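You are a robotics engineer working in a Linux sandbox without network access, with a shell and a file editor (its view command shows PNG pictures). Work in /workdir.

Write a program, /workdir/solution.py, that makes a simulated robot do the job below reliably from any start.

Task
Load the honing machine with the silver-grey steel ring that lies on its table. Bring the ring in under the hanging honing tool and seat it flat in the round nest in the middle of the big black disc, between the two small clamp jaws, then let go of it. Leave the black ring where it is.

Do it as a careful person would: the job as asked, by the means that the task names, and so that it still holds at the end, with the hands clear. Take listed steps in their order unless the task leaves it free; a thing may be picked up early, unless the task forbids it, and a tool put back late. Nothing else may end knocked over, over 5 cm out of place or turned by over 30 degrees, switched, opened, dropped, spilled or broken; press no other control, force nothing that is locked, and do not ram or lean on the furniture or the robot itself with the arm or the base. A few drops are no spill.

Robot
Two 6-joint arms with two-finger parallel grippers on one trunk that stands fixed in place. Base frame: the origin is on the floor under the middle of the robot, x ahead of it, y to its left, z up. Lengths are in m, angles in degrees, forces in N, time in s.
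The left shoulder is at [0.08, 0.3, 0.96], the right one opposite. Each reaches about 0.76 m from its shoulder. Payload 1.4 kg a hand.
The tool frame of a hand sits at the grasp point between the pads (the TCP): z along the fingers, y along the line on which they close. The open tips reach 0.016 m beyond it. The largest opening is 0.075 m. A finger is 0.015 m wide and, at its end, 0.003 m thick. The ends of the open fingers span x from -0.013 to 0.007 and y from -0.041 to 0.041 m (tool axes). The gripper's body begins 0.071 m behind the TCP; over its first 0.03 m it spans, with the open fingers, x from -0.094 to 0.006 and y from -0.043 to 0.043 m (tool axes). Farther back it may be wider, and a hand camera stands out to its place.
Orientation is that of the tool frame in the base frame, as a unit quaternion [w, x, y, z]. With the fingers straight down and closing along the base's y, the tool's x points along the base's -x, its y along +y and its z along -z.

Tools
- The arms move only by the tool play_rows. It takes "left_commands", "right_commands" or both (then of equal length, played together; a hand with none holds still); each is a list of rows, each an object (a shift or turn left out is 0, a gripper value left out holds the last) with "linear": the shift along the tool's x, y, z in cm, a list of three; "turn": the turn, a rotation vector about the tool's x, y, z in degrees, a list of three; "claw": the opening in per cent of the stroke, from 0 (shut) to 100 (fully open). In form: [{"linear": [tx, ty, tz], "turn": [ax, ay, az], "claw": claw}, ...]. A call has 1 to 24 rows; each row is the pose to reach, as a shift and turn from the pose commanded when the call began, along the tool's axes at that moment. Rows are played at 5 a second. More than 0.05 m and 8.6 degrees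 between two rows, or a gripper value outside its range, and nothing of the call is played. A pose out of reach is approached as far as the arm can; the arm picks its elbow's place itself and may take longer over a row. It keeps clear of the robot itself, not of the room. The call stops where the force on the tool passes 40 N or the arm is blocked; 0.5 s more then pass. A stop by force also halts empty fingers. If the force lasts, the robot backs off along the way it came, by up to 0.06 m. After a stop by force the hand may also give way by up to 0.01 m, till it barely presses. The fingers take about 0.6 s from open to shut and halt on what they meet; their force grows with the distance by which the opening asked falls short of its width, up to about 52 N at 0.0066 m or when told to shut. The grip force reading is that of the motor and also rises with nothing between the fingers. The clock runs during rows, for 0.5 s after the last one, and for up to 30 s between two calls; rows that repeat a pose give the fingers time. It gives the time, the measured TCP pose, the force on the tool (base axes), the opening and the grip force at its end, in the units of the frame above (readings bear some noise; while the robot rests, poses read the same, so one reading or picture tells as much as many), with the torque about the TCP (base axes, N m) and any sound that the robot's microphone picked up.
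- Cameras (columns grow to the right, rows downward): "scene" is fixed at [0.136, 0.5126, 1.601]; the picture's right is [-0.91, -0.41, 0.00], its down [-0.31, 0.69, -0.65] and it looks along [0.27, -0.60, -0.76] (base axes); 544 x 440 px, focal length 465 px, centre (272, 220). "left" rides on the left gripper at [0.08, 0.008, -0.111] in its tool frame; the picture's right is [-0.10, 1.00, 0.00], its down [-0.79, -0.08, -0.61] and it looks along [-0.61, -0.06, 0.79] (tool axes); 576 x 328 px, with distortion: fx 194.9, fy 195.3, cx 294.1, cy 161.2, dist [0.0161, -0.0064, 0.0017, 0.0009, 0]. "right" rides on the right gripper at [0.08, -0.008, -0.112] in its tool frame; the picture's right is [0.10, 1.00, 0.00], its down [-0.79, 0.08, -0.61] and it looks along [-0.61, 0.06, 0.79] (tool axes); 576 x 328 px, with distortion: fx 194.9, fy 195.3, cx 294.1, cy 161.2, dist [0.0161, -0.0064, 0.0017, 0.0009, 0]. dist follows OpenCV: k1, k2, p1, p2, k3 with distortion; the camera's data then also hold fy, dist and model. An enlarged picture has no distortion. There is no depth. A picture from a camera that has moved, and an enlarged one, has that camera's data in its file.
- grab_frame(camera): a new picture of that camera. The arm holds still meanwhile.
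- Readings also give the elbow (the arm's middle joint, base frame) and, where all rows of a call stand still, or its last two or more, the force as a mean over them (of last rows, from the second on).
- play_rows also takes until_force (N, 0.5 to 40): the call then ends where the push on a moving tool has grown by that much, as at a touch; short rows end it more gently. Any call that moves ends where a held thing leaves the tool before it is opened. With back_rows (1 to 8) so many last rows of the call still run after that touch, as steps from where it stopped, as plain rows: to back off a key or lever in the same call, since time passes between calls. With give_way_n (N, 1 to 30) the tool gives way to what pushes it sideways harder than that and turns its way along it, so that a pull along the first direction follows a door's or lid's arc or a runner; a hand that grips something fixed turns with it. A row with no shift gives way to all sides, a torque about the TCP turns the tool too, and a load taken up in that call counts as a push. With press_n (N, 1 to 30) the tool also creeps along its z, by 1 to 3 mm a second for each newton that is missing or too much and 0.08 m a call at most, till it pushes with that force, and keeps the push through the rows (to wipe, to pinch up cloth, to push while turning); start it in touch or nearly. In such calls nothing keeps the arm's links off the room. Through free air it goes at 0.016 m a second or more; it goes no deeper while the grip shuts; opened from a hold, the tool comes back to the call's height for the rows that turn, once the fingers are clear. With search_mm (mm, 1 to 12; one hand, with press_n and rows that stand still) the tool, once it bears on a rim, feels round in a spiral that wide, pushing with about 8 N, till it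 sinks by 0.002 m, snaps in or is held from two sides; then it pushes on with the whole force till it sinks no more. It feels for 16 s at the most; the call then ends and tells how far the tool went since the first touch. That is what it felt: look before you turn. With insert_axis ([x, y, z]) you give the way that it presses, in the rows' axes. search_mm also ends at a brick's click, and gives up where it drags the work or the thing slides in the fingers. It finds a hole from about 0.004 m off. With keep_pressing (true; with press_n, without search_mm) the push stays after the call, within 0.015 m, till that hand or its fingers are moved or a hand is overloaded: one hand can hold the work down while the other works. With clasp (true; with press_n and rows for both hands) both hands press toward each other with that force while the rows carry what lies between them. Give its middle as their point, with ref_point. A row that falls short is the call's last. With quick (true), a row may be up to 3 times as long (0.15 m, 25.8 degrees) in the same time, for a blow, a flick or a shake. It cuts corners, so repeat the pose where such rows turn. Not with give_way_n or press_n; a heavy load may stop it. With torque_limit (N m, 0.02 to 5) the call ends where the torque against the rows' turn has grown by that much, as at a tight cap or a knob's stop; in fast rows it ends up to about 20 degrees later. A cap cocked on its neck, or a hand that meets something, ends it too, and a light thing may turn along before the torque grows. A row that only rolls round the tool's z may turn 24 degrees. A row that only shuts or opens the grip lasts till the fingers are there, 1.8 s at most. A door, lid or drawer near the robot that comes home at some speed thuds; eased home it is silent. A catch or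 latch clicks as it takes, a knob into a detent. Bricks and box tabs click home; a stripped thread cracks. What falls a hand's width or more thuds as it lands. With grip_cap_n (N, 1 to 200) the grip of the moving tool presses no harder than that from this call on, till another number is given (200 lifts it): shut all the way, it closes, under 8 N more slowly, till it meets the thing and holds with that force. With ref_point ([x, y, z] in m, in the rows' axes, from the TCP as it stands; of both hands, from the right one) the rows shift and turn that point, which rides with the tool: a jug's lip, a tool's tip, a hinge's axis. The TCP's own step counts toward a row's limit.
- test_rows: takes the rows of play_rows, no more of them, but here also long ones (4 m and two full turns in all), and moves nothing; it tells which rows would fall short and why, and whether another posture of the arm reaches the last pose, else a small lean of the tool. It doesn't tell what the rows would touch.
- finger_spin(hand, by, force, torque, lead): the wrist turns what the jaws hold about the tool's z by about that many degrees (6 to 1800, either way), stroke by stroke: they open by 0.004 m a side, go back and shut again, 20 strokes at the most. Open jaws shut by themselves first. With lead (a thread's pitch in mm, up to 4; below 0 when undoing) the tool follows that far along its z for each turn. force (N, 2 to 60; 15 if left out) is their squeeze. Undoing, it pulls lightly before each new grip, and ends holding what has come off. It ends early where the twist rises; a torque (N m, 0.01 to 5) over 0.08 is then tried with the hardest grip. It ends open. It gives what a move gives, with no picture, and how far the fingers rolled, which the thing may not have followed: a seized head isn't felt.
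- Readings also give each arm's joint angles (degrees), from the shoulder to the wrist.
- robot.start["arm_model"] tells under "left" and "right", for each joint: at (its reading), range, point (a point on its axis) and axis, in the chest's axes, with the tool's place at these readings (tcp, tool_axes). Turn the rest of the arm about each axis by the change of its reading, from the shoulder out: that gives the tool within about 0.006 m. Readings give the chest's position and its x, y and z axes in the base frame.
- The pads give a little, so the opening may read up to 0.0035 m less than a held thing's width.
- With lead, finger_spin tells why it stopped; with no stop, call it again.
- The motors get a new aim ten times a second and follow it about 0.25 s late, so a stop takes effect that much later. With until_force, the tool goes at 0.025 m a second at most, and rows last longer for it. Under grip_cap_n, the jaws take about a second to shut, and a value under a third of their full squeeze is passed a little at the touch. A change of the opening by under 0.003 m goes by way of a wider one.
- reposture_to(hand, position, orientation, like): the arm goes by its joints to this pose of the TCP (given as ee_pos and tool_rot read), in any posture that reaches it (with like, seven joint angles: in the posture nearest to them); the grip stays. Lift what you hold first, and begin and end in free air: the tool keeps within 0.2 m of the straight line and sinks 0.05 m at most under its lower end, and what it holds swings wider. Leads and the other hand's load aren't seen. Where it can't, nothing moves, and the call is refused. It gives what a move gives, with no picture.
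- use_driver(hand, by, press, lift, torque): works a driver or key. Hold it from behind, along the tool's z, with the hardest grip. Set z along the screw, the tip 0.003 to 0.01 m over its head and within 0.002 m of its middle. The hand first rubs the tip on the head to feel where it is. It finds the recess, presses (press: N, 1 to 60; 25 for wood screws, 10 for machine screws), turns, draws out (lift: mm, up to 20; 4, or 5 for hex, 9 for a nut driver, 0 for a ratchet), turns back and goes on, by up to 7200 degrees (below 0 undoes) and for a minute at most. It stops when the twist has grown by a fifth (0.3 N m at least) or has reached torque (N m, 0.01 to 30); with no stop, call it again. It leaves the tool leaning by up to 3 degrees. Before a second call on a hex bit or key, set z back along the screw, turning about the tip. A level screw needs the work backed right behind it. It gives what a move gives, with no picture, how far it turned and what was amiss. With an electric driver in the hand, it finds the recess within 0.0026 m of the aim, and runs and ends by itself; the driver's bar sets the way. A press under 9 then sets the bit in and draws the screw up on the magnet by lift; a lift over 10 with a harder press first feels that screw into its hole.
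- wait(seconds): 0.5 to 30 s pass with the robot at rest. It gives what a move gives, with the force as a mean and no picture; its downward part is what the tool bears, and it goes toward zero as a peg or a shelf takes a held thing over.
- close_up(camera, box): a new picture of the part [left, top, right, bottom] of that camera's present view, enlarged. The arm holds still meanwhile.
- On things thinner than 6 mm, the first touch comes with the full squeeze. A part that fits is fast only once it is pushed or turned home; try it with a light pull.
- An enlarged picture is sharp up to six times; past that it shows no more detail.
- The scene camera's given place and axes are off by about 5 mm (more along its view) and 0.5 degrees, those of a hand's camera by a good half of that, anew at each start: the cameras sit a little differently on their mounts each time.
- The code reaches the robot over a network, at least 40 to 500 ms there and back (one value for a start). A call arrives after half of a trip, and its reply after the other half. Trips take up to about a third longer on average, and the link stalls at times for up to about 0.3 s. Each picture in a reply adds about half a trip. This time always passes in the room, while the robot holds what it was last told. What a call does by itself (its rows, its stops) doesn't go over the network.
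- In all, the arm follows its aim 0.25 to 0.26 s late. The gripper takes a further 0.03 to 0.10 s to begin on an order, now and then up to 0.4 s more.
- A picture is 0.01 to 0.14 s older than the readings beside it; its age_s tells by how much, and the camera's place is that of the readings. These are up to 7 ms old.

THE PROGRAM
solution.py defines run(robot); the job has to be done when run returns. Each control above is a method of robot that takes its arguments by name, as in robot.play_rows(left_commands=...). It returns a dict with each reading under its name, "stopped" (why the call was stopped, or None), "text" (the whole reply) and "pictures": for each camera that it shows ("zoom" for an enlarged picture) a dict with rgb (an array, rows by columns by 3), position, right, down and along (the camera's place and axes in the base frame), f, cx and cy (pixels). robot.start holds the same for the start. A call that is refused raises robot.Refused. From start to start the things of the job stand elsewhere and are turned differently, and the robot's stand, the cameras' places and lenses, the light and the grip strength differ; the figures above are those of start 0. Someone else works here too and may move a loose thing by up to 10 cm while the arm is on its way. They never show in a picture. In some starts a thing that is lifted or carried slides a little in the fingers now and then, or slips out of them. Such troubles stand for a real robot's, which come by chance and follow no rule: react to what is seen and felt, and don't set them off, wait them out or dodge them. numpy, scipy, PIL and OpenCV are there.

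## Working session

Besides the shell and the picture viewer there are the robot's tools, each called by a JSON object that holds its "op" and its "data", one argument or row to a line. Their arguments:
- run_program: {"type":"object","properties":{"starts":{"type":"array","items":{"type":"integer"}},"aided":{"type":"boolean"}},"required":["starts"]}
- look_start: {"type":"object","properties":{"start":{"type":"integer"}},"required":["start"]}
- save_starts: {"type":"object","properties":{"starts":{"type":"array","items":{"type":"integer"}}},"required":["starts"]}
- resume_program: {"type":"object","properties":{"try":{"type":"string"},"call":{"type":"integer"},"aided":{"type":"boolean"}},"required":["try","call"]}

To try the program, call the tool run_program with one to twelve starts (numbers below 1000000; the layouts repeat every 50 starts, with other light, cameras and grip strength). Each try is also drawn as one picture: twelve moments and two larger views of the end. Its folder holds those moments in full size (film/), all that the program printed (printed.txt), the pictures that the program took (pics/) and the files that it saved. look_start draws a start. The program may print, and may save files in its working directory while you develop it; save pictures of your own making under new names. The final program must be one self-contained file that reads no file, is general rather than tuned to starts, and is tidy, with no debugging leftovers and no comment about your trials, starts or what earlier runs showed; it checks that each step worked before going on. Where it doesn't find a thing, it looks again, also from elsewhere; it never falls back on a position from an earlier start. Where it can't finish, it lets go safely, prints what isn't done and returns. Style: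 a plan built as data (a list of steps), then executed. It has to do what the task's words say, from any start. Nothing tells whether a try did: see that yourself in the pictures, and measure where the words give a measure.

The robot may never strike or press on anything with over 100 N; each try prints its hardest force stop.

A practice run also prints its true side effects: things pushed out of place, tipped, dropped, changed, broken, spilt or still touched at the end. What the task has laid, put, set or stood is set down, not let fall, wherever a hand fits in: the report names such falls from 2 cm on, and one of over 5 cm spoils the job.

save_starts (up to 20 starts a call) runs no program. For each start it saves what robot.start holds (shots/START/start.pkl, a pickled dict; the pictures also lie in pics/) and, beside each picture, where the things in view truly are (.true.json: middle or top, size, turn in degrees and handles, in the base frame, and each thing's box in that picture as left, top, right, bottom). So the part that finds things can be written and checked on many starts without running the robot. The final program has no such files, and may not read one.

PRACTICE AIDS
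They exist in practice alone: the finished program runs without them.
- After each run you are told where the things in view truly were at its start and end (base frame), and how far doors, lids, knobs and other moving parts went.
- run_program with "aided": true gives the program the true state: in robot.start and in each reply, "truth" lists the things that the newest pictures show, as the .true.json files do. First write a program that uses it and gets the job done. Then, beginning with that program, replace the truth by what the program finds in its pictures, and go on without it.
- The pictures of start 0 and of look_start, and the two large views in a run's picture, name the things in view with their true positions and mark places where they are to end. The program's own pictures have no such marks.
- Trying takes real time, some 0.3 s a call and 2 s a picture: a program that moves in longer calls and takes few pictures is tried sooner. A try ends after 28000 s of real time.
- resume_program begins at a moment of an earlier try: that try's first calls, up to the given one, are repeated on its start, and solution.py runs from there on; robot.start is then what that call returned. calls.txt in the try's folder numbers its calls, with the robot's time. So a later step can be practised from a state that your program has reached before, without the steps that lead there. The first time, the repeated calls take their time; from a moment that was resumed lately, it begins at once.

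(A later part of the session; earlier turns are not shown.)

View /workdir/runs/035_start10/film.png

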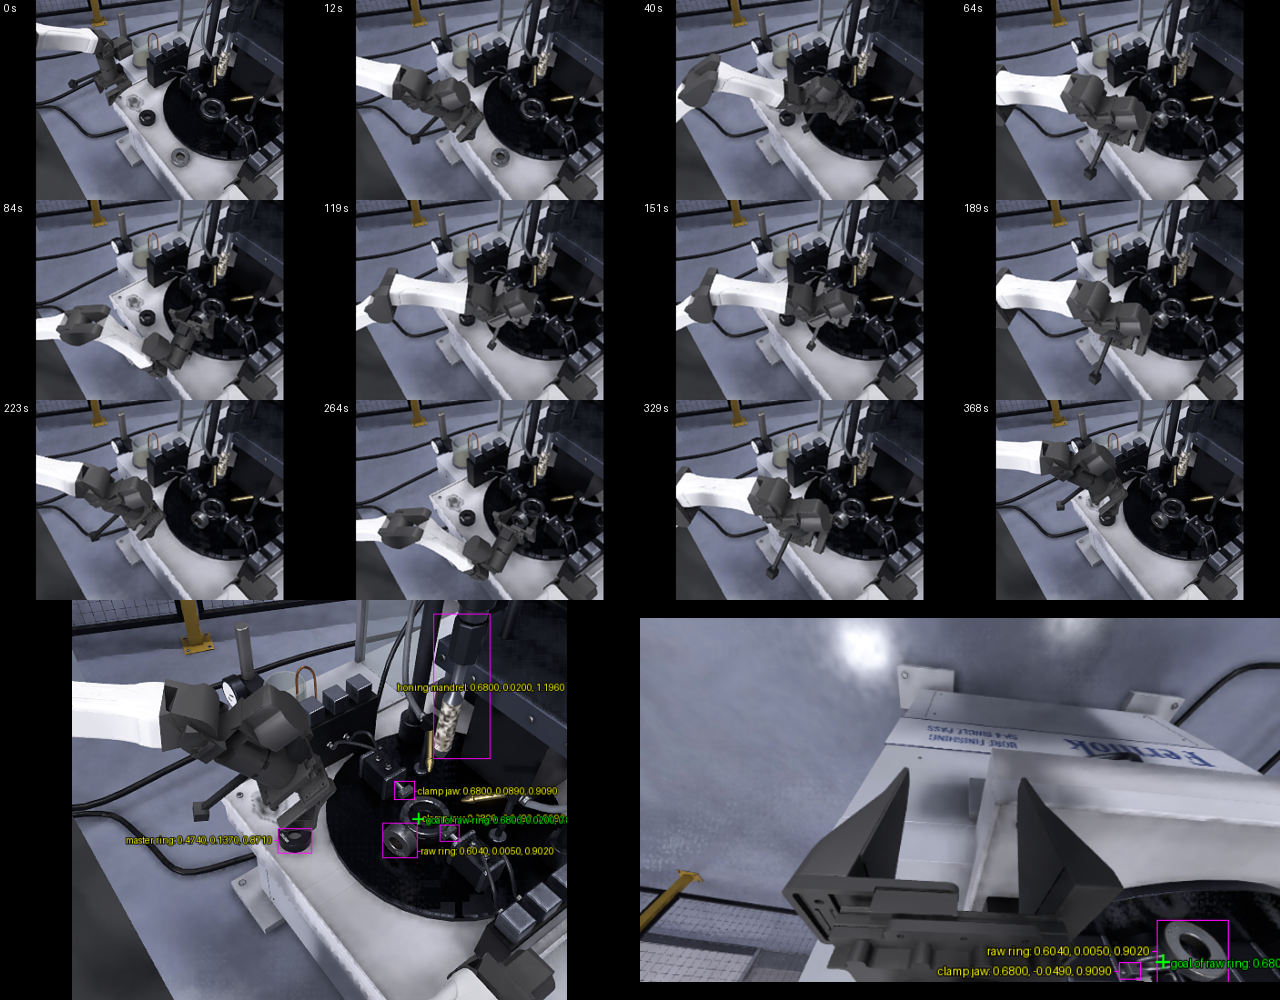

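```bash
cd /workdir; ls; wc -l src/*; cat build.sh; cat src/d_job.py
```

```text
F.pkl
S.pkl
build.sh
cand.py
cap0.pkl
cap1.pkl
dev.py
drops.py
e1.py
e2.py
e3.py
e4.py
explib.py
fa0.pkl
fa1.pkl
fits.pkl
geo.py
good_v2.py
good_v3.py
kin.py
last.py
m1.png
m2.png
mont.py
parts.py
pics
runs
shots
solution.py
src
src_v1
src_v2
src_v3
start0
summ.py
t1.py
t10.py
t11.py
t12.py
t13.py
t14.py
t15.py
t16.py
t17.py
t18.py
t19.py
t2.py
t20.py
t21.py
t22.py
t23.py
t24.py
t25.py
t26.py
t27.py
t3.py
t4.py
t5.py
t6.py
t7.py
t8.py
t9.py
vis.py
xl.py
  295 src/a_vision.py
  115 src/b_things.py
  206 src/c_arm.py
  433 src/d_job.py
  121 src/z_debug.py
 1170 total
#!/bin/sh
cd /workdir
if [ "$1" = final ]; then cat src/[a-y]_*.py > solution.py; else cat src/[a-z]_*.py > solution.py; fi
python3 -c "import solution"
# ----------------------------------------------------------------------------------------- the job

NEST_HEIGHT, NEST_AREA = 0.89, ((0.45, 0.95), (-0.35, 0.35))  # where to search, in the base frame
LOOKOUTS = [(-0.28, 0.0, 0.10, 38), (-0.26, -0.12, 0.14, 30), (-0.26, 0.12, 0.14, 30)]  # the hand's x, y, z, slant
APPROACH = [(0.070, 0.020, 0.006), (0.048, 0.005, 0.003)]  # over and behind the grip; how far off the ring may be
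BEFORE = np.array([-0.095, 0.0, 0.022])  # the carried ring's place before it goes under the tool
HOVER = 0.019  # its height while it is centred
SHELF = -0.206  # the x at which it is set down between the disc and the table's lip
SILVER = 0.25  # the least brightness of the silver ring, as a share of the table's
RING_FOUND, NEST_FOUND = 0.44, 0.47  # the least support of a fit
SHORT = 0.0007  # the ring is aimed this much short, as a touch from below pushes the hand outwards
AFRESH = "free the hand"


class Setback(Exception):
    """A step did not work; the job goes on from the step named."""

    def __init__(self, what, resume=AFRESH):
        super().__init__(what)
        self.resume = resume


def tightness(margin):
    return np.exp(-margin / 0.003)


class Job:
    """What is known so far, and the steps.

    machine and ring are poses as the hand's camera last saw them, grip is the hand's pose to take the ring,
    held is the ring's pose in the hand, and seat is where the ring is to end, in the machine's frame.
    """

    def __init__(self, robot):
        self.robot = robot
        self.arms = {side: Arm(robot, side) for side in ("left", "right")}
        self.arm = self.machine = self.ring = self.grip = self.held = self.seat = None
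        self.others, self.regrips = [], 0

    # Choosing poses

    def facing(self, place, share=1.0):
        """A level pose at a place of the machine, turned by this share of the arm's heading there."""
        return Pose(place, turn([0, 0, share * self.arm.heading(self.machine.outward(place))]))

    def room_at(self, hands, opening, drums=()):
        points = self.arm.points(opening)
        return room(np.vstack([hand.outward(points) for hand in hands]), [*self.others, *drums])

    def best_seat(self, held, leans=range(-4, 5)):
        """The ring's pose in the nest that leaves the hand the most room and reach, and how awkward it is."""
        options = []
        for lean, share in product(leans, (1.0, 0.7, 0.4)):
            seat = self.facing([0, 0, 0], share) @ Pose(axes=turn([0, lean, 0]))
            hand = seat @ held.inverse()
            space = self.room_at([hand.shifted(z * UP) for z in (0.003, HOVER + 0.005)], LOOSE)
            reach = self.arm.spare_reach(self.machine @ hand)
            options.append((seat, tightness(space) + tightness(reach) + (lean / 4) ** 2))
        return min(options, key=lambda option: option[1])

    def best_grip(self):
        """The hand's pose to take the ring: one that also suits the nest, if the ring's place allows it."""
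        reach = self.arm.spare_reach(self.machine @ self.facing([0, 0, 0]) @ hold(64, 0))
        past = np.clip(reach - 0.008, -0.004, 0.002)
        ring = self.machine.inverse() @ self.ring
        heading, options = self.arm.heading(self.ring.place), []
        for slant in (*range(20, 60, 4), *range(60, 67), 70, 74):
            awkward = min(self.best_seat(hold(slant, past).inverse(), leans=[0])[1], 4 + abs(slant - 63) / 50)
            for swing in range(-60, 61, 10):
                across = turn([0, 0, heading + swing])[:, 1]
                hand = pinched(ring, across) @ hold(slant, past)
                way = [approach(hand, over, behind) for over, behind, _ in APPROACH]
                space = self.room_at([hand, *way], OPEN, [NEST_DRUM])
                cost = awkward + tightness(space - 0.002) + (6 * across @ ring.axes[:, 2]) ** 2
                options.append((cost + ((swing + 0.3 * heading) / 80) ** 2, space, self.machine @ hand))
        for _, space, hand in sorted(options, key=lambda option: option[0]):
            if space > -0.004 and self.arm.spare_reach(hand) > -0.003:
                return hand
        raise Setback("there is no room to grip the ring")

    def judge_hold(self, awkward):
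        barely_held = self.held.inward(TIP)[2] > RING.top - 0.002 and self.regrips < 2
        if awkward or barely_held:
            self.regrips += 1
            raise Setback("the ring has to be gripped anew")

    # Looking

    def overviews(self):
        """Views of the whole machine, each with the heights at which its camera may take the nest to be."""
        yield View(self.robot.grab_frame(camera="scene")["pictures"]["scene"]), [NEST_HEIGHT]
        for arm in self.arms.values():
            place = arm.home_pose.place + 0.15 * UP
            arm.move(Pose(place, hand_axes(bearing(np.mean(NEST_AREA, axis=1) - place[:2]), 35)))
            yield arm.look(), NEST_HEIGHT + np.arange(-0.04, 0.041, 0.008)

    def adopt(self, machine, view):
        """Take over the machine's pose as seen in this view, with the hand's axes set by it."""
        correction = self.arm.square_up(machine)
        self.machine, view.camera = Pose(correction.outward(machine.place)), correction @ view.camera

    def see_nest(self, view, spread, ring):
        """Find the nest in a close view, partly hidden by the ring; tells whether it was found."""
        tries = [(self.machine, spread, 1 + 150 * spread)]
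        tries += [(self.machine.shifted(rise * UP), 0.004 + spread, 2) for rise in (0, 0.012, -0.012)]
        machine, support = best_fit(view, NEST, tries, [(RING, ring)])
        found = support > NEST_FOUND + 10 * spread  # the wider the search, the better a false fit can be
        if found:
            self.adopt(machine, view)
        return found

    def see_hold(self, view, trust):
        """Find the ring in the fingers, where it may have slid; tells whether it was found.

        Small sideways changes are mostly error of the fit, so they are taken over only by the share trust.
        """
        hand = self.arm.pose
        guess = hand @ self.held
        tries = [(guess, 0.002, 2), (guess, 0.005, 5), (guess.shifted(-0.007 * UP), 0.004, 8)]
        ring, support = best_fit(view, RING, tries, [(NEST, self.machine)])
        if support > RING_FOUND:
            seen = pinched(hand.inverse() @ ring, np.array([0.0, 1.0, 0.0]))
            change = (seen.inward(TIP) - self.held.inward(TIP)) * [1, 1, 0]
            self.held = seen @ Pose((1 - trust) * change) if np.linalg.norm(change) < 0.003 else seen
        return support > RING_FOUND

    def see_ring_and_nest(self, spread):
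        """Look at the held ring and the nest in one picture; gives the ring in the machine's frame."""
        for margin in (0.005 + spread, 0.03):
            ring = self.arm.pose @ self.held
            view = self.arm.look(np.vstack([ring.outward(RING.hull(0.008)), self.machine.outward(NEST.hull(margin))]))
            if self.see_hold(view, 0.5) and self.see_nest(view, spread, self.arm.pose @ self.held):
                return self.held_ring()
            self.arm.rest()
        raise Setback("the ring and the nest are not both seen", "lift the ring")

    def see_loose_ring(self, view, tries):
        """Find the ring in a close view; gives its pose or None, and the support.

        Turned edge-on, the ring's circles fit any straight edge, so such a fit does not count.
        The empty nest looks much like a ring, so a ring on the nest has to hide some of its edges.
        """
        ring, support = best_fit(view, RING, tries, [(NEST, self.machine)])
        if openness(view, ring) < 0.4 * min(openness(view, guess) for guess, *_ in tries) - 0.02:
            return None, 0.0
        if np.hypot(*self.machine.inward(ring.place)[:2]) < NEST.radius:
            whole, unhidden = (fit(view, NEST, self.machine, 0.004, 2, cover)[1] for cover in ((), [(RING, ring)]))
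            if whole > max(NEST_FOUND, unhidden - 0.05):
                return None, 0.0
        return ring if support > RING_FOUND else None, support

    def see_silver_ring(self, view):
        """Search a view of the table for the silver ring, and then look closer; gives its pose or None."""
        least = SILVER * table_brightness(view, self.machine)
        rings = lying_rings(view, self.machine)
        dark = [self.machine.inward(ring.place) for ring in rings if brightness(view, ring) < least]
        self.others = [(x, y, RING.radius, TABLE, z + RING.top) for x, y, z in dark]
        groups = [[ring] for ring in rings if brightness(view, ring) >= least]
        groups += [[self.machine @ place for place in places] for places in ODD_PLACES]
        best, best_support = None, 0.0
        for guesses in groups:
            close = self.arm.look(np.vstack([guess.outward(RING.hull(0.013)) for guess in guesses]))
            ring, support = self.see_loose_ring(close, [(guess, 0.005, 6) for guess in guesses])
            if ring and support > best_support and brightness(close, ring) >= least:
                best, best_support = ring, support
            if best_support > RING_FOUND + 0.08:
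                break
        return best

    # Moving

    def gripping(self):
        return abs(self.arm.opening - 2 * RING.radius) < 0.004

    def check(self, stopped):
        if self.held is not None and not self.gripping():
            self.held, self.arm.load = None, 0.0
            raise Setback("the ring has left the fingers")
        if stopped:
            raise Setback(f"the arm was stopped ({stopped})", AFRESH if self.held is None else "lift the ring")

    def go(self, goal, within=np.inf, **how):
        """Move the hand to a pose, and correct a few times if it is to come within a distance of it."""
        self.check(self.arm.move(goal, **how))
        for _ in range(3):
            if np.linalg.norm(goal.place - self.arm.pose.place) > within:
                self.check(self.arm.move(goal))

    def held_ring(self):
        """The held ring's pose in the machine's frame."""
        return self.machine.inverse() @ self.arm.pose @ self.held

    def carry(self, ring, **how):
        """Bring the held ring to a pose in the machine's frame."""
        self.go(self.machine @ ring @ self.held.inverse(), **how)

    def hover(self):
        """The hand's pose from which the shoulder alone lowers the ring into its seat."""
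        joints = self.arm.solve(self.machine @ self.seat @ self.held.inverse(), self.arm.joints)
        return self.arm.forward(joints + self.arm.shoulder_turn(joints, HOVER))[0]

    def put_down(self):
        """Set the held ring on a free spot at the front of the table."""
        def freedom(y):
            return min([0.15] + [np.hypot(x - SHELF, other - y) for x, other, *_ in self.others]) - 0.1 * y

        self.lift()
        if self.held_ring().place[0] > BEFORE[0] + 0.01:
            self.carry(Pose(BEFORE, self.held_ring().axes))
        spot = self.facing([SHELF, max(np.linspace(-0.09, 0.09, 7), key=freedom), TABLE], 0.7)
        self.carry(spot.shifted(0.04 * UP), pace=0.02)
        self.carry(spot, pace=0.008, touching=True)
        self.check(self.arm.nudge(load=0.0, touching=True))

    def sink(self):
        """Let a ring that is still held sink onto whatever lies under it."""
        for _ in range(0 if self.held is None else 8):
            height = self.arm.pose.place[2]
            self.arm.nudge(self.arm.shoulder_turn(self.arm.joints, -0.015), load=0.0, touching=True)
            if height - self.arm.pose.place[2] < 0.004:
                break
        self.held = None

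    def back_away(self):
        """Rise a little, so that the low camera clears what lies behind it, and then go back and up."""
        if self.machine.inward(self.arm.pose.place)[2] < 0.04:
            self.check(self.arm.nudge(self.arm.shoulder_turn(self.arm.joints, 0.02)))
        hand = self.arm.pose
        rise = 0.085 - self.machine.inward(hand.place)[2]
        if rise > 0.01:
            self.go(hand.shifted(rise * UP - 0.07 * hand.axes[:, 2] * [1, 1, 0]), pace=0.015)

    # Steps

    def find_nest(self):
        for view, heights in self.overviews():
            score, x, y, z = max((*circle_votes(view, Pose([0, 0, z]), NEST_AREA, NEST_CIRCLES)[0], z) for z in heights)
            nest, support = fit(view, NEST, Pose([x, y, z]), 0.004, 0.3)
            if score > 0.45 and support > 0.4:
                self.machine = Pose(nest.place)
                return
        raise Setback("the nest is not seen", "find the nest")

    def choose_arm(self):
        """Take the nearer arm, and find out from its fingertips how its camera sits."""
        self.arm = arm = self.arms["left" if self.machine.place[1] > 0 else "right"]
        fingers = Fingers(arm.opening, FINGER_OUTLINE)
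        seen, support = fit(arm.look(arm.pose.outward(fingers.starts * [1.3, 1.2, 1.3])), fingers, arm.pose, 0.003, 0)
        if support > 0.5:
            arm.mount_error = Pose(-arm.pose.inward(seen.place))

    def free_hand(self):
        if self.held is not None:
            self.put_down()
            self.held = None
        if self.arm.opening < OPEN - 0.004:
            self.arm.set_fingers(OPEN)
        self.back_away()

    def survey(self):
        aside = 0.03 if self.arm.side == "left" else -0.04
        for x, y, z, slant in LOOKOUTS:
            place = self.machine.outward([x, y + aside, z])
            self.go(Pose(place, hand_axes(bearing(self.machine.place - place), slant)), pace=0.035)
            self.check(self.arm.get_in_step())
            view = self.arm.look()
            tries = [(self.machine.shifted(rise * UP), 0.016, 3) for rise in (0.005, -0.01, -0.025, 0.02)]
            machine, support = best_fit(view, NEST_ON_DISC, tries)
            if support < NEST_FOUND:
                continue
            self.adopt(machine, view)
            ring = self.see_silver_ring(view)
            if ring is None:
                continue
            self.ring = Pose(ring.place) if ring.tilt() < 6 else ring
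            if np.linalg.norm(self.machine.inward(ring.place)) < RIM:
                raise Setback("the ring lies in the nest already", "check the seat")
            return
        raise Setback("the silver ring is not seen")

    def line_up(self):
        self.grip = self.best_grip()
        for over, behind, spread in APPROACH:
            self.go(approach(self.grip, over, behind))
            view = self.arm.look(self.ring.outward(RING.hull(2 * spread + 0.005)))
            ring, _ = self.see_loose_ring(view, [(self.ring, spread, 2), (self.ring, 2 * spread, 4)])
            if ring is None:
                raise Setback("the ring is no longer where it was")
            drift = ring.place - self.ring.place
            if np.linalg.norm(drift) < 0.022:  # so little comes from the arm's readings, and holds for the nest too
                self.machine = self.machine.shifted(drift)
            across = turn([0, 0, bearing(self.grip.axes[:, 1])])[:, 0]
            self.grip = pinched(ring, across) @ pinched(self.ring, across).inverse() @ self.grip
            self.ring = ring

    def grip_ring(self):
        self.go(self.grip, within=0.002, pace=0.012)
        self.arm.set_fingers(SHUT)
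        if not self.gripping():
            raise Setback("the fingers missed the ring")
        self.held = pinched(self.arm.pose.inverse() @ self.ring, np.array([0.0, 1.0, 0.0]))

    def lift(self):
        if self.arm.load < 0.9:
            self.check(self.arm.nudge(load=0.9, touching=True))
        ring = self.held_ring()
        self.carry(ring.shifted(min(0.04, 0.02 - ring.place[2]) * UP), load=1.0, pace=0.015, within=0.006)
        self.check(self.arm.get_in_step())

    def check_hold(self):
        for margin in (0.013, 0.03):
            if self.see_hold(self.arm.look((self.arm.pose @ self.held).outward(RING.hull(margin))), 1.0):
                return self.judge_hold(not 57 < 180 - self.held.tilt() < 71)
            self.arm.rest()
        raise Setback("the ring is not seen in the fingers")

    def bring_before(self):
        self.carry(self.facing(BEFORE, 0.3), pace=0.02)
        try:
            self.see_ring_and_nest(0.007)
        except Setback:  # from higher up, the ring hides less of the nest
            self.carry(self.facing(BEFORE + 0.025 * UP, 0.3))
            self.see_ring_and_nest(0.01)
        self.seat, cost = self.best_seat(self.held)
        self.judge_hold(cost > 3 + self.regrips)

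    def bring_under(self):
        ring = self.held_ring()
        if not HOVER - 0.004 < ring.place[2] < HOVER + 0.009:
            self.carry(Pose(BEFORE + [0.01, 0, 0], ring.axes), within=0.005)
        self.go(self.hover(), pace=0.012)

    def centre(self):
        """Steer with the wrist until lowering by the shoulder will land the ring in the nest."""
        for attempt in range(10):
            ring, joints = self.see_ring_and_nest(0.0015 if attempt else 0.003), self.arm.joints
            motion = self.arm.forward(joints, self.held.place)[1][:3]
            miss = (ring.outward([SHORT, 0, 0]) + motion @ self.arm.shoulder_turn(joints, RIM - ring.place[2]))[:2]
            if ring.place[2] < RIM - 0.003 or np.linalg.norm(miss) < 0.0009 + 0.0001 * attempt:
                return
            landing = motion[:2] - np.outer(motion[:2, Arm.SHOULDER], motion[2]) / motion[2, Arm.SHOULDER]
            change = np.zeros(6)
            change[Arm.WRIST] = np.linalg.solve(landing[:, Arm.WRIST], -miss)
            change[np.abs(change) < 0.2] = 0
            height = ring.place[2] + motion[2] @ change
            if not RIM + 0.003 < height < HOVER + 0.008:
                change += self.arm.shoulder_turn(joints, HOVER - height)
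            after = self.machine.inverse() @ self.arm.forward(joints + change)[0] @ self.held
            askew = Pose(axes=self.seat.axes.T @ after.axes).tilt() > 4.5
            cramped = self.room_at([Pose(0.005 * UP, after.axes) @ self.held.inverse()], LOOSE) < -0.001
            if askew or (cramped and attempt < 6):
                self.go(self.hover())
            else:
                self.check(self.arm.nudge(change))

    def lower(self):
        drop = self.held_ring().place[2] + 0.002
        self.check(self.arm.nudge(self.arm.shoulder_turn(self.arm.joints, -drop), touching=True))
        *aside, height = self.see_ring_and_nest(0.0015).place
        if height > RIM - (0.001 if np.hypot(*aside) < 0.0015 else 0.003):
            raise Setback("the ring has not gone into the nest", "centre the ring over the nest")
        self.check(self.arm.nudge(load=0.0, touching=True))

    def let_go(self):
        self.held = None
        self.arm.set_fingers(LOOSE)
        if self.gripping():
            raise Setback("the fingers have not opened")
        self.back_away()

    def check_seat(self):
        self.go(self.machine @ self.facing([0, 0, 0], 0.7) @ Pose([-0.12, 0, 0.075], hand_axes(0, 50)))
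        view = self.arm.look(self.machine.outward(NEST.hull(0.02)))
        if not self.see_nest(view, 0.005, self.machine):
            raise Setback("the nest is not seen from close by")
        tries = [(self.machine, 0.003, 3), (self.machine.shifted(0.005 * UP), 0.005, 7)]
        self.ring, _ = self.see_loose_ring(view, tries)
        if self.ring is None:
            raise Setback("the ring is not seen in the nest")
        ring = self.machine.inverse() @ self.ring
        if np.hypot(*ring.place[:2]) > 0.004 or ring.place[2] > 0.003 or ring.tilt() > 4:
            self.arm.set_fingers(OPEN)
            raise Setback("the ring does not lie flat in the nest", "line up with the ring")

    def withdraw(self):
        self.go(self.machine @ self.facing([0, 0, 0], 0.7) @ Pose([-0.25, 0, 0.12], hand_axes(0, 40)))


Step = namedtuple("Step", "name action")
PLAN = [Step("find the nest", Job.find_nest),
        Step("choose the arm", Job.choose_arm),
        Step("free the hand", Job.free_hand),
        Step("look over the table", Job.survey),
        Step("line up with the ring", Job.line_up),
        Step("grip the ring", Job.grip_ring),
        Step("lift the ring", Job.lift),
        Step("check the hold", Job.check_hold),
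        Step("bring the ring before the nest", Job.bring_before),
        Step("bring the ring under the tool", Job.bring_under),
        Step("centre the ring over the nest", Job.centre),
        Step("lower the ring into the nest", Job.lower),
        Step("let go", Job.let_go),
        Step("check the seat", Job.check_seat),
        Step("withdraw", Job.withdraw)]
WAY_OUT = [Job.free_hand, Job.sink, Job.free_hand, Job.withdraw]  # where the job cannot be finished
MOST_SETBACKS = 6  # at one step; every third one starts afresh


def give_up(job, undone):
    """Leave the ring lying and the hand clear, and tell what is not done."""
    for action in WAY_OUT if job.arm else []:
        try:
            action(job)
        except (Setback, job.robot.Refused) as trouble:
            print(f"letting go: {trouble}")
    print("Not done: " + "; ".join(undone))


def run(robot):
    job, names, setbacks = Job(robot), [step.name for step in PLAN], Counter()
    index = 0
    while index < len(PLAN):
        try:
            PLAN[index].action(job)
            index += 1
        except (Setback, robot.Refused) as setback:
            print(f"{names[index]}: {setback}")
            setbacks[index] += 1
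            if setbacks[index] >= MOST_SETBACKS:
                return give_up(job, names[index:])
            resume = getattr(setback, "resume", AFRESH) if setbacks[index] % 3 else AFRESH
            index = names.index(resume) if job.arm else 0
    print("Done: the ring lies flat in the nest.")
```

```bash
cd /workdir; cat src/c_arm.py; cat src/b_things.py
```

```text
# ----------------------------------------------------------------------------------------- the arm

OPEN, LOOSE, SHUT = 0.075, 0.068, 0.045  # openings of the fingers
RING_WEIGHT = 3.77  # N


def eased(count):
    return (1 - np.cos(np.linspace(0, np.pi, count + 1)[1:])) / 2


class Arm:
    """One arm with its hand camera.

    The joints are soft, so each is aimed past its goal by what load and friction will take off.
    The hand's axes are read a few degrees wrong; twist holds what the camera has shown of that.
    """

    JOINTS = [0, 1, 3, 4, 5, 6]
    SHOULDER, ELBOW, WRIST = 1, 2, [3, 4]
    STIFFNESS = np.radians([80.0, 80.0, 80.0, 10.0, 10.0, 10.0])  # N m per degree
    STRAIGHTEST = 26.0  # the elbow's angle; straighter than this, the arm follows badly
    BEND = np.array([0.0, -0.5, 1.0, -0.5, 0.0, 0.0])  # bends the elbow and hardly moves the hand
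    SAGGING = np.array([0, 1, 1, 1, 0, 0])  # the joints that bear a load

    def __init__(self, robot, side):
        self.robot, self.side = robot, side
        model, chest = robot.start["arm_model"][side], np.array(robot.start["chest position"])
        self.home = np.array(model["at"])[self.JOINTS]
        self.pivots = np.array(model["point"])[self.JOINTS] + chest
        self.hinges = unit(np.array(model["axis"])[self.JOINTS])
        self.least, self.most = (np.array(model["range"])[self.JOINTS] + [3, -3]).T
        self.least[self.ELBOW] = self.STRAIGHTEST
        self.home_pose = Pose(model["tcp"] + chest, turn(turn_of(np.array(model["tool_axes"]).T)))
        self.aim, self.trim, self.load = self.home.copy(), np.zeros(6), 0.0
        self.in_step, self.hangs_low = True, False
        self.twist, self.mount_error = Pose(), Pose()
        self.take(robot.start)
        self.lens = View(robot.start["pictures"][side])
        self.mount = self.pose.inverse() @ self.lens.camera

    def take(self, reply):
        w, x, y, z = reply[f"{self.side}_tool_rot"]
        self.read = Pose(reply[f"{self.side}_ee_pos"], Rotation.from_quat([x, y, z, w]).as_matrix())
        self.joints = np.array(reply[f"{self.side}_joint angles"])[self.JOINTS]
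        self.opening = reply[f"{self.side}_grip_width"]

    @property
    def pose(self):
        return self.read @ self.twist

    def forward(self, joints, point=(0, 0, 0)):
        """The tool's pose at these joint angles, and how a point of it moves and turns with each joint."""
        link, hinges, pivots = Pose(), [], []
        for pivot, hinge, angle in zip(self.pivots, self.hinges, joints - self.home):
            hinges.append(link.axes @ hinge)
            pivots.append(link.outward(pivot))
            axes = turn(hinge * angle)
            link = link @ Pose(pivot - axes @ pivot, axes)
        pose = link @ self.home_pose @ self.twist
        return pose, np.radians(np.c_[np.cross(hinges, pose.outward(point) - pivots), np.degrees(hinges)].T)

    def solve(self, goal, joints, firmness=0.001):
        """Joint angles for a pose. Beyond reach, a degree of the axes weighs as much as firmness in m."""
        joints, weights = np.array(joints), np.repeat([1.0, firmness], 3)
        for _ in range(60):
            pose, jac = self.forward(joints)
            miss = weights * np.r_[goal.place - pose.place, turn_of(goal.axes @ pose.axes.T)]
            jac = jac * weights[:, None]
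            step = np.linalg.lstsq(jac, miss, rcond=1e-4)[0]
            free = np.where(step < 0, joints > self.least, joints < self.most)
            step = np.linalg.lstsq(jac * free, miss, rcond=1e-4)[0]
            joints = (joints + step / max(1.0, np.abs(step).max() / 15)).clip(self.least, self.most)
            if np.abs(step).max() < 0.01:
                break
        return joints

    def shoulder_turn(self, joints, rise):
        """The turn of the shoulder alone that raises the hand by so much."""
        return np.eye(6)[self.SHOULDER] * rise / self.forward(joints)[1][2, self.SHOULDER]

    def heading(self, place):
        """The yaw in which the arm stretches out towards a place."""
        return bearing(place - self.pivots[0])

    def spare_reach(self, goal):
        """How much farther than this pose the arm can reach, up to 0.03 m."""
        beyond = goal.shifted(0.03 * unit((goal.place - self.pivots[0]) * [1, 1, 0]))
        reached = self.forward(self.solve(beyond, self.joints, firmness=0.05))[0]
        return 0.03 - np.linalg.norm(beyond.place - reached.place)

    def points(self, opening):
        """Points all over the hand, in the tool frame."""
        finger = np.vstack([np.linspace(a, b, 5) for edge in FINGER_EDGES for a, b in zip(edge, edge[1:])])
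        finger = finger / 1000 + [0, opening / 2, 0]
        case = self.mount.outward(np.array(CAMERA_CASE) / 1000)
        return np.vstack([finger, finger * [1, -1, 1], np.array(BODY) / 1000, case])

    def rest_aim(self, joints, load):
        """The aim that holds the joints at these angles under this share of the ring's weight."""
        rise = np.degrees(self.forward(joints, (0, 0, 0.011))[1][2])
        return joints + self.trim + load * RING_WEIGHT * rise / self.STIFFNESS

    def friction(self, joints):
        """The angles by which the joints trail their aims; the shoulder's grows as the arm stretches."""
        return np.array([0.22, 1.2 - joints[self.ELBOW] / 230, 0.45, 0.55, 0.35, 0.33])

    def command(self, aim):
        """The pose, as the robot reckons it, that aims the joints at these angles."""
        return self.forward(aim)[0] @ self.twist.inverse()

    def stop_in(self, reply):
        """Take the reply to a move; tells why the arm was stopped, if it was."""
        self.take(reply)
        if reply["stopped"] or "out of reach" in reply["text"]:
            self.aim, self.in_step = self.joints, False
            return reply["stopped"] or "out of reach"
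        return None

    def play(self, aims, opening=None):
        """Send the joints through these aims; this and the moves below tell why the arm was stopped, if it was."""
        claw = {} if opening is None else {"claw": 100 * opening / OPEN}
        spaced = []
        for a, b in zip([self.aim, *aims], aims):
            spaced += list(np.linspace(a, b, 2 + int(self.forward(a)[0].steps_to(self.forward(b)[0], 0.045, 7.5)))[1:])
        for first in range(0, len(spaced), 24):
            batch = spaced[first:first + 24]
            origin, *poses = (self.command(aim) for aim in [self.aim, *batch])
            rows = [{"linear": (100 * origin.inward(pose.place)).tolist(),
                     "turn": turn_of(origin.axes.T @ pose.axes).tolist(), **claw} for pose in poses]
            reply, self.aim = self.robot.play_rows(**{f"{self.side}_commands": rows}), batch[-1]
            stopped = self.stop_in(reply)
            if stopped:
                return stopped
        return None

    def get_in_step(self):
        """Rows count from the robot's last command, which is only roughly known after a stop: set it anew."""
        if self.in_step:
            return None
        pose = self.command(self.aim)
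        x, y, z, w = Rotation.from_matrix(pose.axes).as_quat().tolist()
        reply = self.robot.reposture_to(hand=self.side, position=pose.place.tolist(), orientation=[w, x, y, z],
                                        like=np.insert(self.aim, 2, 0.0).tolist())
        self.in_step = True
        return self.stop_in(reply)

    def follow(self, path, load, touching):
        """Take the joints along a path while the load changes evenly, and learn from what they miss.

        A loaded hand hangs so far below its command that the robot may report a block where it has in fact
        arrived. It is then raised again, and later moves end with friction bearing a part of the load.
        """
        previous, aims, friction = self.joints, [], self.friction(path[-1])
        lead = (self.aim - self.rest_aim(previous, self.load)).clip(-friction, friction)
        for joints, share in zip(path, eased(len(path))):
            lead = (np.where(joints == previous, 0.7, 1.0) * lead + 4 * (joints - previous)).clip(-friction, friction)
            aim = self.rest_aim(joints, self.load + share * (load - self.load)) + lead
            aims.append(aim + self.BEND * max(0.0, self.STRAIGHTEST - 2 - aim[self.ELBOW]))
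            previous = joints
        aims += aims[-1:] * 2
        if load and self.hangs_low:
            aims += [aims[-1], aims[-1] + self.SAGGING * (0.7 * friction - lead).clip(0)]
        self.load, stopped = load, self.play(aims)
        if load and "blocked" in (stopped or "") and self.pose.steps_to(self.forward(path[-1])[0], 0.04, 8) < 1:
            self.hangs_low, self.aim = True, self.rest_aim(path[-1], load) - self.SAGGING * friction
            return self.get_in_step()
        if self.in_step and not touching:
            self.trim = (self.trim + 0.4 * (path[-1] - self.joints)).clip(-0.6 * friction, 0.6 * friction)
        return stopped

    def move(self, goal, pace=0.025, load=None, touching=False):
        """Go straight to a pose, at about pace per row, ending with this share of the ring's weight."""
        start, load = self.pose, self.load if load is None else load
        path = [self.joints]
        for share in eased(min(20, 2 + int(1.6 * start.steps_to(goal, pace, 6)))):
            path.append(self.solve(start.towards(goal, share), path[-1]))
        return self.follow(path[1:], load, touching)

    def nudge(self, change=0.0, load=None, touching=False):
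        """Turn some joints a little while the others rest, so that their friction cannot jolt the hand."""
        path = [self.joints + share * change for share in eased(4 + int(2 * np.abs(change).max()))]
        return self.follow(path, self.load if load is None else load, touching)

    def set_fingers(self, opening):
        return self.play([self.aim] * 4, opening)

    def rest(self):
        self.take(self.robot.wait(seconds=0.5))

    def look(self, points=None):
        """A picture from the hand's camera, enlarged round the points if any are given."""
        if points is None:
            view = View(self.robot.grab_frame(camera=self.side)["pictures"][self.side])
        else:
            self.lens.camera = self.pose @ self.mount_error @ self.mount
            view = View(self.robot.close_up(camera=self.side, box=self.lens.box_round(points))["pictures"]["zoom"])
        view.camera = self.pose @ self.mount_error @ self.read.inverse() @ view.camera
        return view

    def square_up(self, seen):
        """Twist the hand's axes so that a thing just seen stands square; gives the move of all that was seen."""
        before = self.pose
        self.twist = Pose(axes=self.read.axes.T @ seen.axes.T @ before.axes)
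        return self.pose @ before.inverse()


# ------------------------------------------------------------------------- the shapes of the things
# The machine's frame has its origin in the middle of the nest's floor, x away from the robot, z up.
# A ring's frame has its origin in the middle of its lower face.

TABLE, DISC, RIM = -0.030, -0.018, 0.010
DISC_SHIFT, DISC_RADIUS = 0.05, 0.22
FULL = (0, 360)

RING = Turned(section=[(13.9, 1), (15, 0), (29.2, 0), (30, 0.9), (30, 21.1), (29.2, 22), (15, 22), (13.9, 21)],
              circles=[(29.25, 22), (30, 21.15), (14.9, 22), (13.9, 20.9), (30, 0.9), (29.15, 0)],
              walls=[(30, 1, 21)])
NEST_SHAPE = dict(section=[(17, -18), (47, -18), (47, -1), (46, 0), (44, 0), (44, 9), (43, 10), (33.4, 10),
                           (32, 8.5), (32, 0), (17, 0)],
                  circles=[(42.9, 10), (43.9, 9), (33.35, 10), (31.85, 8.5), (31.85, 0), (43.9, 0), (46, 0),
                           (47, -1), (47, -18)],
                  walls=[(43.9, 0, 9), (47, -18, -1)])
NEST = Turned(**NEST_SHAPE)
NEST_ON_DISC = Turned(**NEST_SHAPE, lines=[circle(220, -30, 80, 50, (130, 230)), circle(220, -18, 80, 50, (115, 245))])
NEST_CIRCLES = [(DISC_RADIUS, (TABLE + DISC) / 2, DISC_SHIFT, True, (115, 245)),
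                (0.044, RIM, 0, False, FULL), (0.033, RIM, 0, False, FULL)]

FINGER_OUTLINE = [(-19.7, 0, -0.7), (-9.3, 0, 11.3), (-4.7, 0, 16.2), (5.5, 0, 16), (6.3, 2.6, 16.3),
                  (5.8, 7.7, -10.7), (5.9, 14.7, -27.9)]

# What the hand must keep clear of: boxes (two corners, mirrored in y) and upright drums (x, y, radius, bottom, top).
BOXES = [((-0.265, 0.0, -0.100), (0.300, 0.290, TABLE)),  # table
         ((-0.265, 0.0, -0.100), (-0.257, 0.290, -0.020)),  # its front lip
         ((-0.265, 0.282, -0.100), (0.300, 0.290, -0.020)),  # its side lips
         ((-0.013, 0.051, 0.010), (0.013, 0.080, 0.026)),  # clamp jaws
         ((-0.023, 0.080, DISC), (0.023, 0.220, 0.045)),  # clamp cylinders
         ((-0.090, 0.215, TABLE), (0.070, 0.290, 0.080)),  # valve blocks
         ((0.030, 0.037, 0.058), (0.070, 0.140, 0.120))]  # oil nozzles
DRUMS = [(DISC_SHIFT, 0.0, DISC_RADIUS, TABLE, DISC),  # disc
         (0.0, 0.0, 0.013, 0.162, 0.400)]  # honing tool
NEST_DRUM = (0.0, 0.0, NEST.radius, DISC, RIM)

# The hand, in mm in the tool frame; a finger's y counts from its pad.
TIP = np.array([0.0055, 0.0, 0.016])
FINGER_EDGES = [[(6, 0, 16), (6, 3, 16), (6, 8, -11), (6, 15, -28), (6, 26, -55)],
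                [(-5, 0, 16), (-20, 0, -1), (-50, 0, -35)]]
BODY = list(product((-94, -50, 6), (-43, -14, -7, 0, 7, 14, 43), (-60, -71, -101)))
CAMERA_CASE = list(product((-11, 11), (-11, 11), (-22, 0)))


def room(points, drums):
    """The least distance of these points, in the machine's frame, from the machine and further drums."""
    mirrored = np.c_[points[:, 0], np.abs(points[:, 1]), points[:, 2]]
    gaps = [np.maximum(low - mirrored, mirrored - high) for low, high in np.array(BOXES)]
    gaps += [np.c_[np.hypot(points[:, 0] - x, points[:, 1] - y) - radius,
                   np.maximum(bottom - points[:, 2], points[:, 2] - top)]
             for x, y, radius, bottom, top in DRUMS + drums]
    return min((np.linalg.norm(gap.clip(0), axis=1) + gap.max(1).clip(None, 0)).min() for gap in gaps)


def hold(slant, past):
    """The hand's pose in a ring's frame: lower tip corners at half height, this far past its middle."""
    axes = hand_axes(0, slant)
    return Pose([past, 0, RING.top - 0.0105] - axes @ TIP, axes)


def approach(hand, over, behind):
    """The hand's pose this far over and behind its grip."""
    return hand.shifted(over * UP - behind * unit(np.cross(hand.axes[:, 1], UP)))


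def pinched(ring, across):
    """A ring's pose once fingers that close along across have squared it; that is then its y."""
    up = unit(ring.axes[:, 2] - across * (across @ ring.axes[:, 2]))
    return Pose(ring.place + (ring.axes[:, 2] - up) * RING.top / 2, np.c_[np.cross(across, up), across, up])


def leaning(step_x, step_radius, low, high, side, gap):
    """A ring that stands on the level low and leans across a gap on the edge of a round step."""
    tilt = np.degrees(np.arctan2(high - low, gap))
    foot = Pose([step_x, 0, low], turn([0, 0, side])) @ Pose([step_radius + gap, 0, 0], turn([0, tilt, 0]))
    return foot @ Pose([-RING.radius, 0, 0])


# Where a ring may come to rest other than flat on the table or the disc; each group fits into one picture.
ODD_PLACES = [[leaning(DISC_SHIFT, DISC_RADIUS, TABLE, DISC, side, 0.044) for side in range(144, 217, 3)],
              [Pose([0, 0, 0.002])]
              + [Pose([x, y, RIM]) for x in (0.0, -0.018, -0.036, 0.018) for y in (0.0, -0.018, 0.018)]
              + [leaning(0, 0.044, DISC, RIM, side, gap) for side in range(120, 241, 15) for gap in (0.03, 0.046)]]


def lying_rings(view, machine):
    """Poses of the rings that seem to lie flat on the table or on the disc, the clearest first."""
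    found = []
    for floor, area in ((TABLE, ((-0.25, 0.0), (-0.28, 0.28))), (DISC, ((-0.18, -0.01), (-0.2, 0.2)))):
        circles = [(0.0143, floor + RING.top, 0, True, FULL), (0.0297, floor + RING.top, 0, False, FULL),
                   (RING.radius, floor, 0, False, FULL)]
        spots = [(x, y) for score, x, y in circle_votes(view, machine, area, circles)
                 if score > 0.3 and np.hypot(x, y) > 0.06
                 and (np.hypot(x - DISC_SHIFT, y) < DISC_RADIUS) == (floor == DISC)]
        found += [fit(view, RING, machine @ Pose([x, y, floor]), 0.003, 2) for x, y in spots[:3]]
    return [ring for ring, support in sorted(found, key=lambda f: -f[1]) if support > 0.45]


def openness(view, ring):
    """How much of a ring's upper face a view shows: 0 edge-on, 1 from straight above."""
    return abs(unit(ring.inward(view.camera.place) - RING.top * UP)[2])


def brightness(view, ring):
    """How light a ring's upper face and near wall look."""
    side = bearing(ring.inward(view.camera.place))
    points = np.vstack([circle(0.022, RING.top), circle(RING.radius, RING.top / 2, arc=(side - 60, side + 60))])
    return np.percentile(view.sample(view.grey, view.project(ring.outward(points))), 70)


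def table_brightness(view, machine):
    pixels = view.project(machine.outward(np.linspace([-0.225, -0.25, TABLE], [-0.225, 0.25, TABLE], 40)))
    return np.percentile(view.sample(view.grey, pixels), 70)
```

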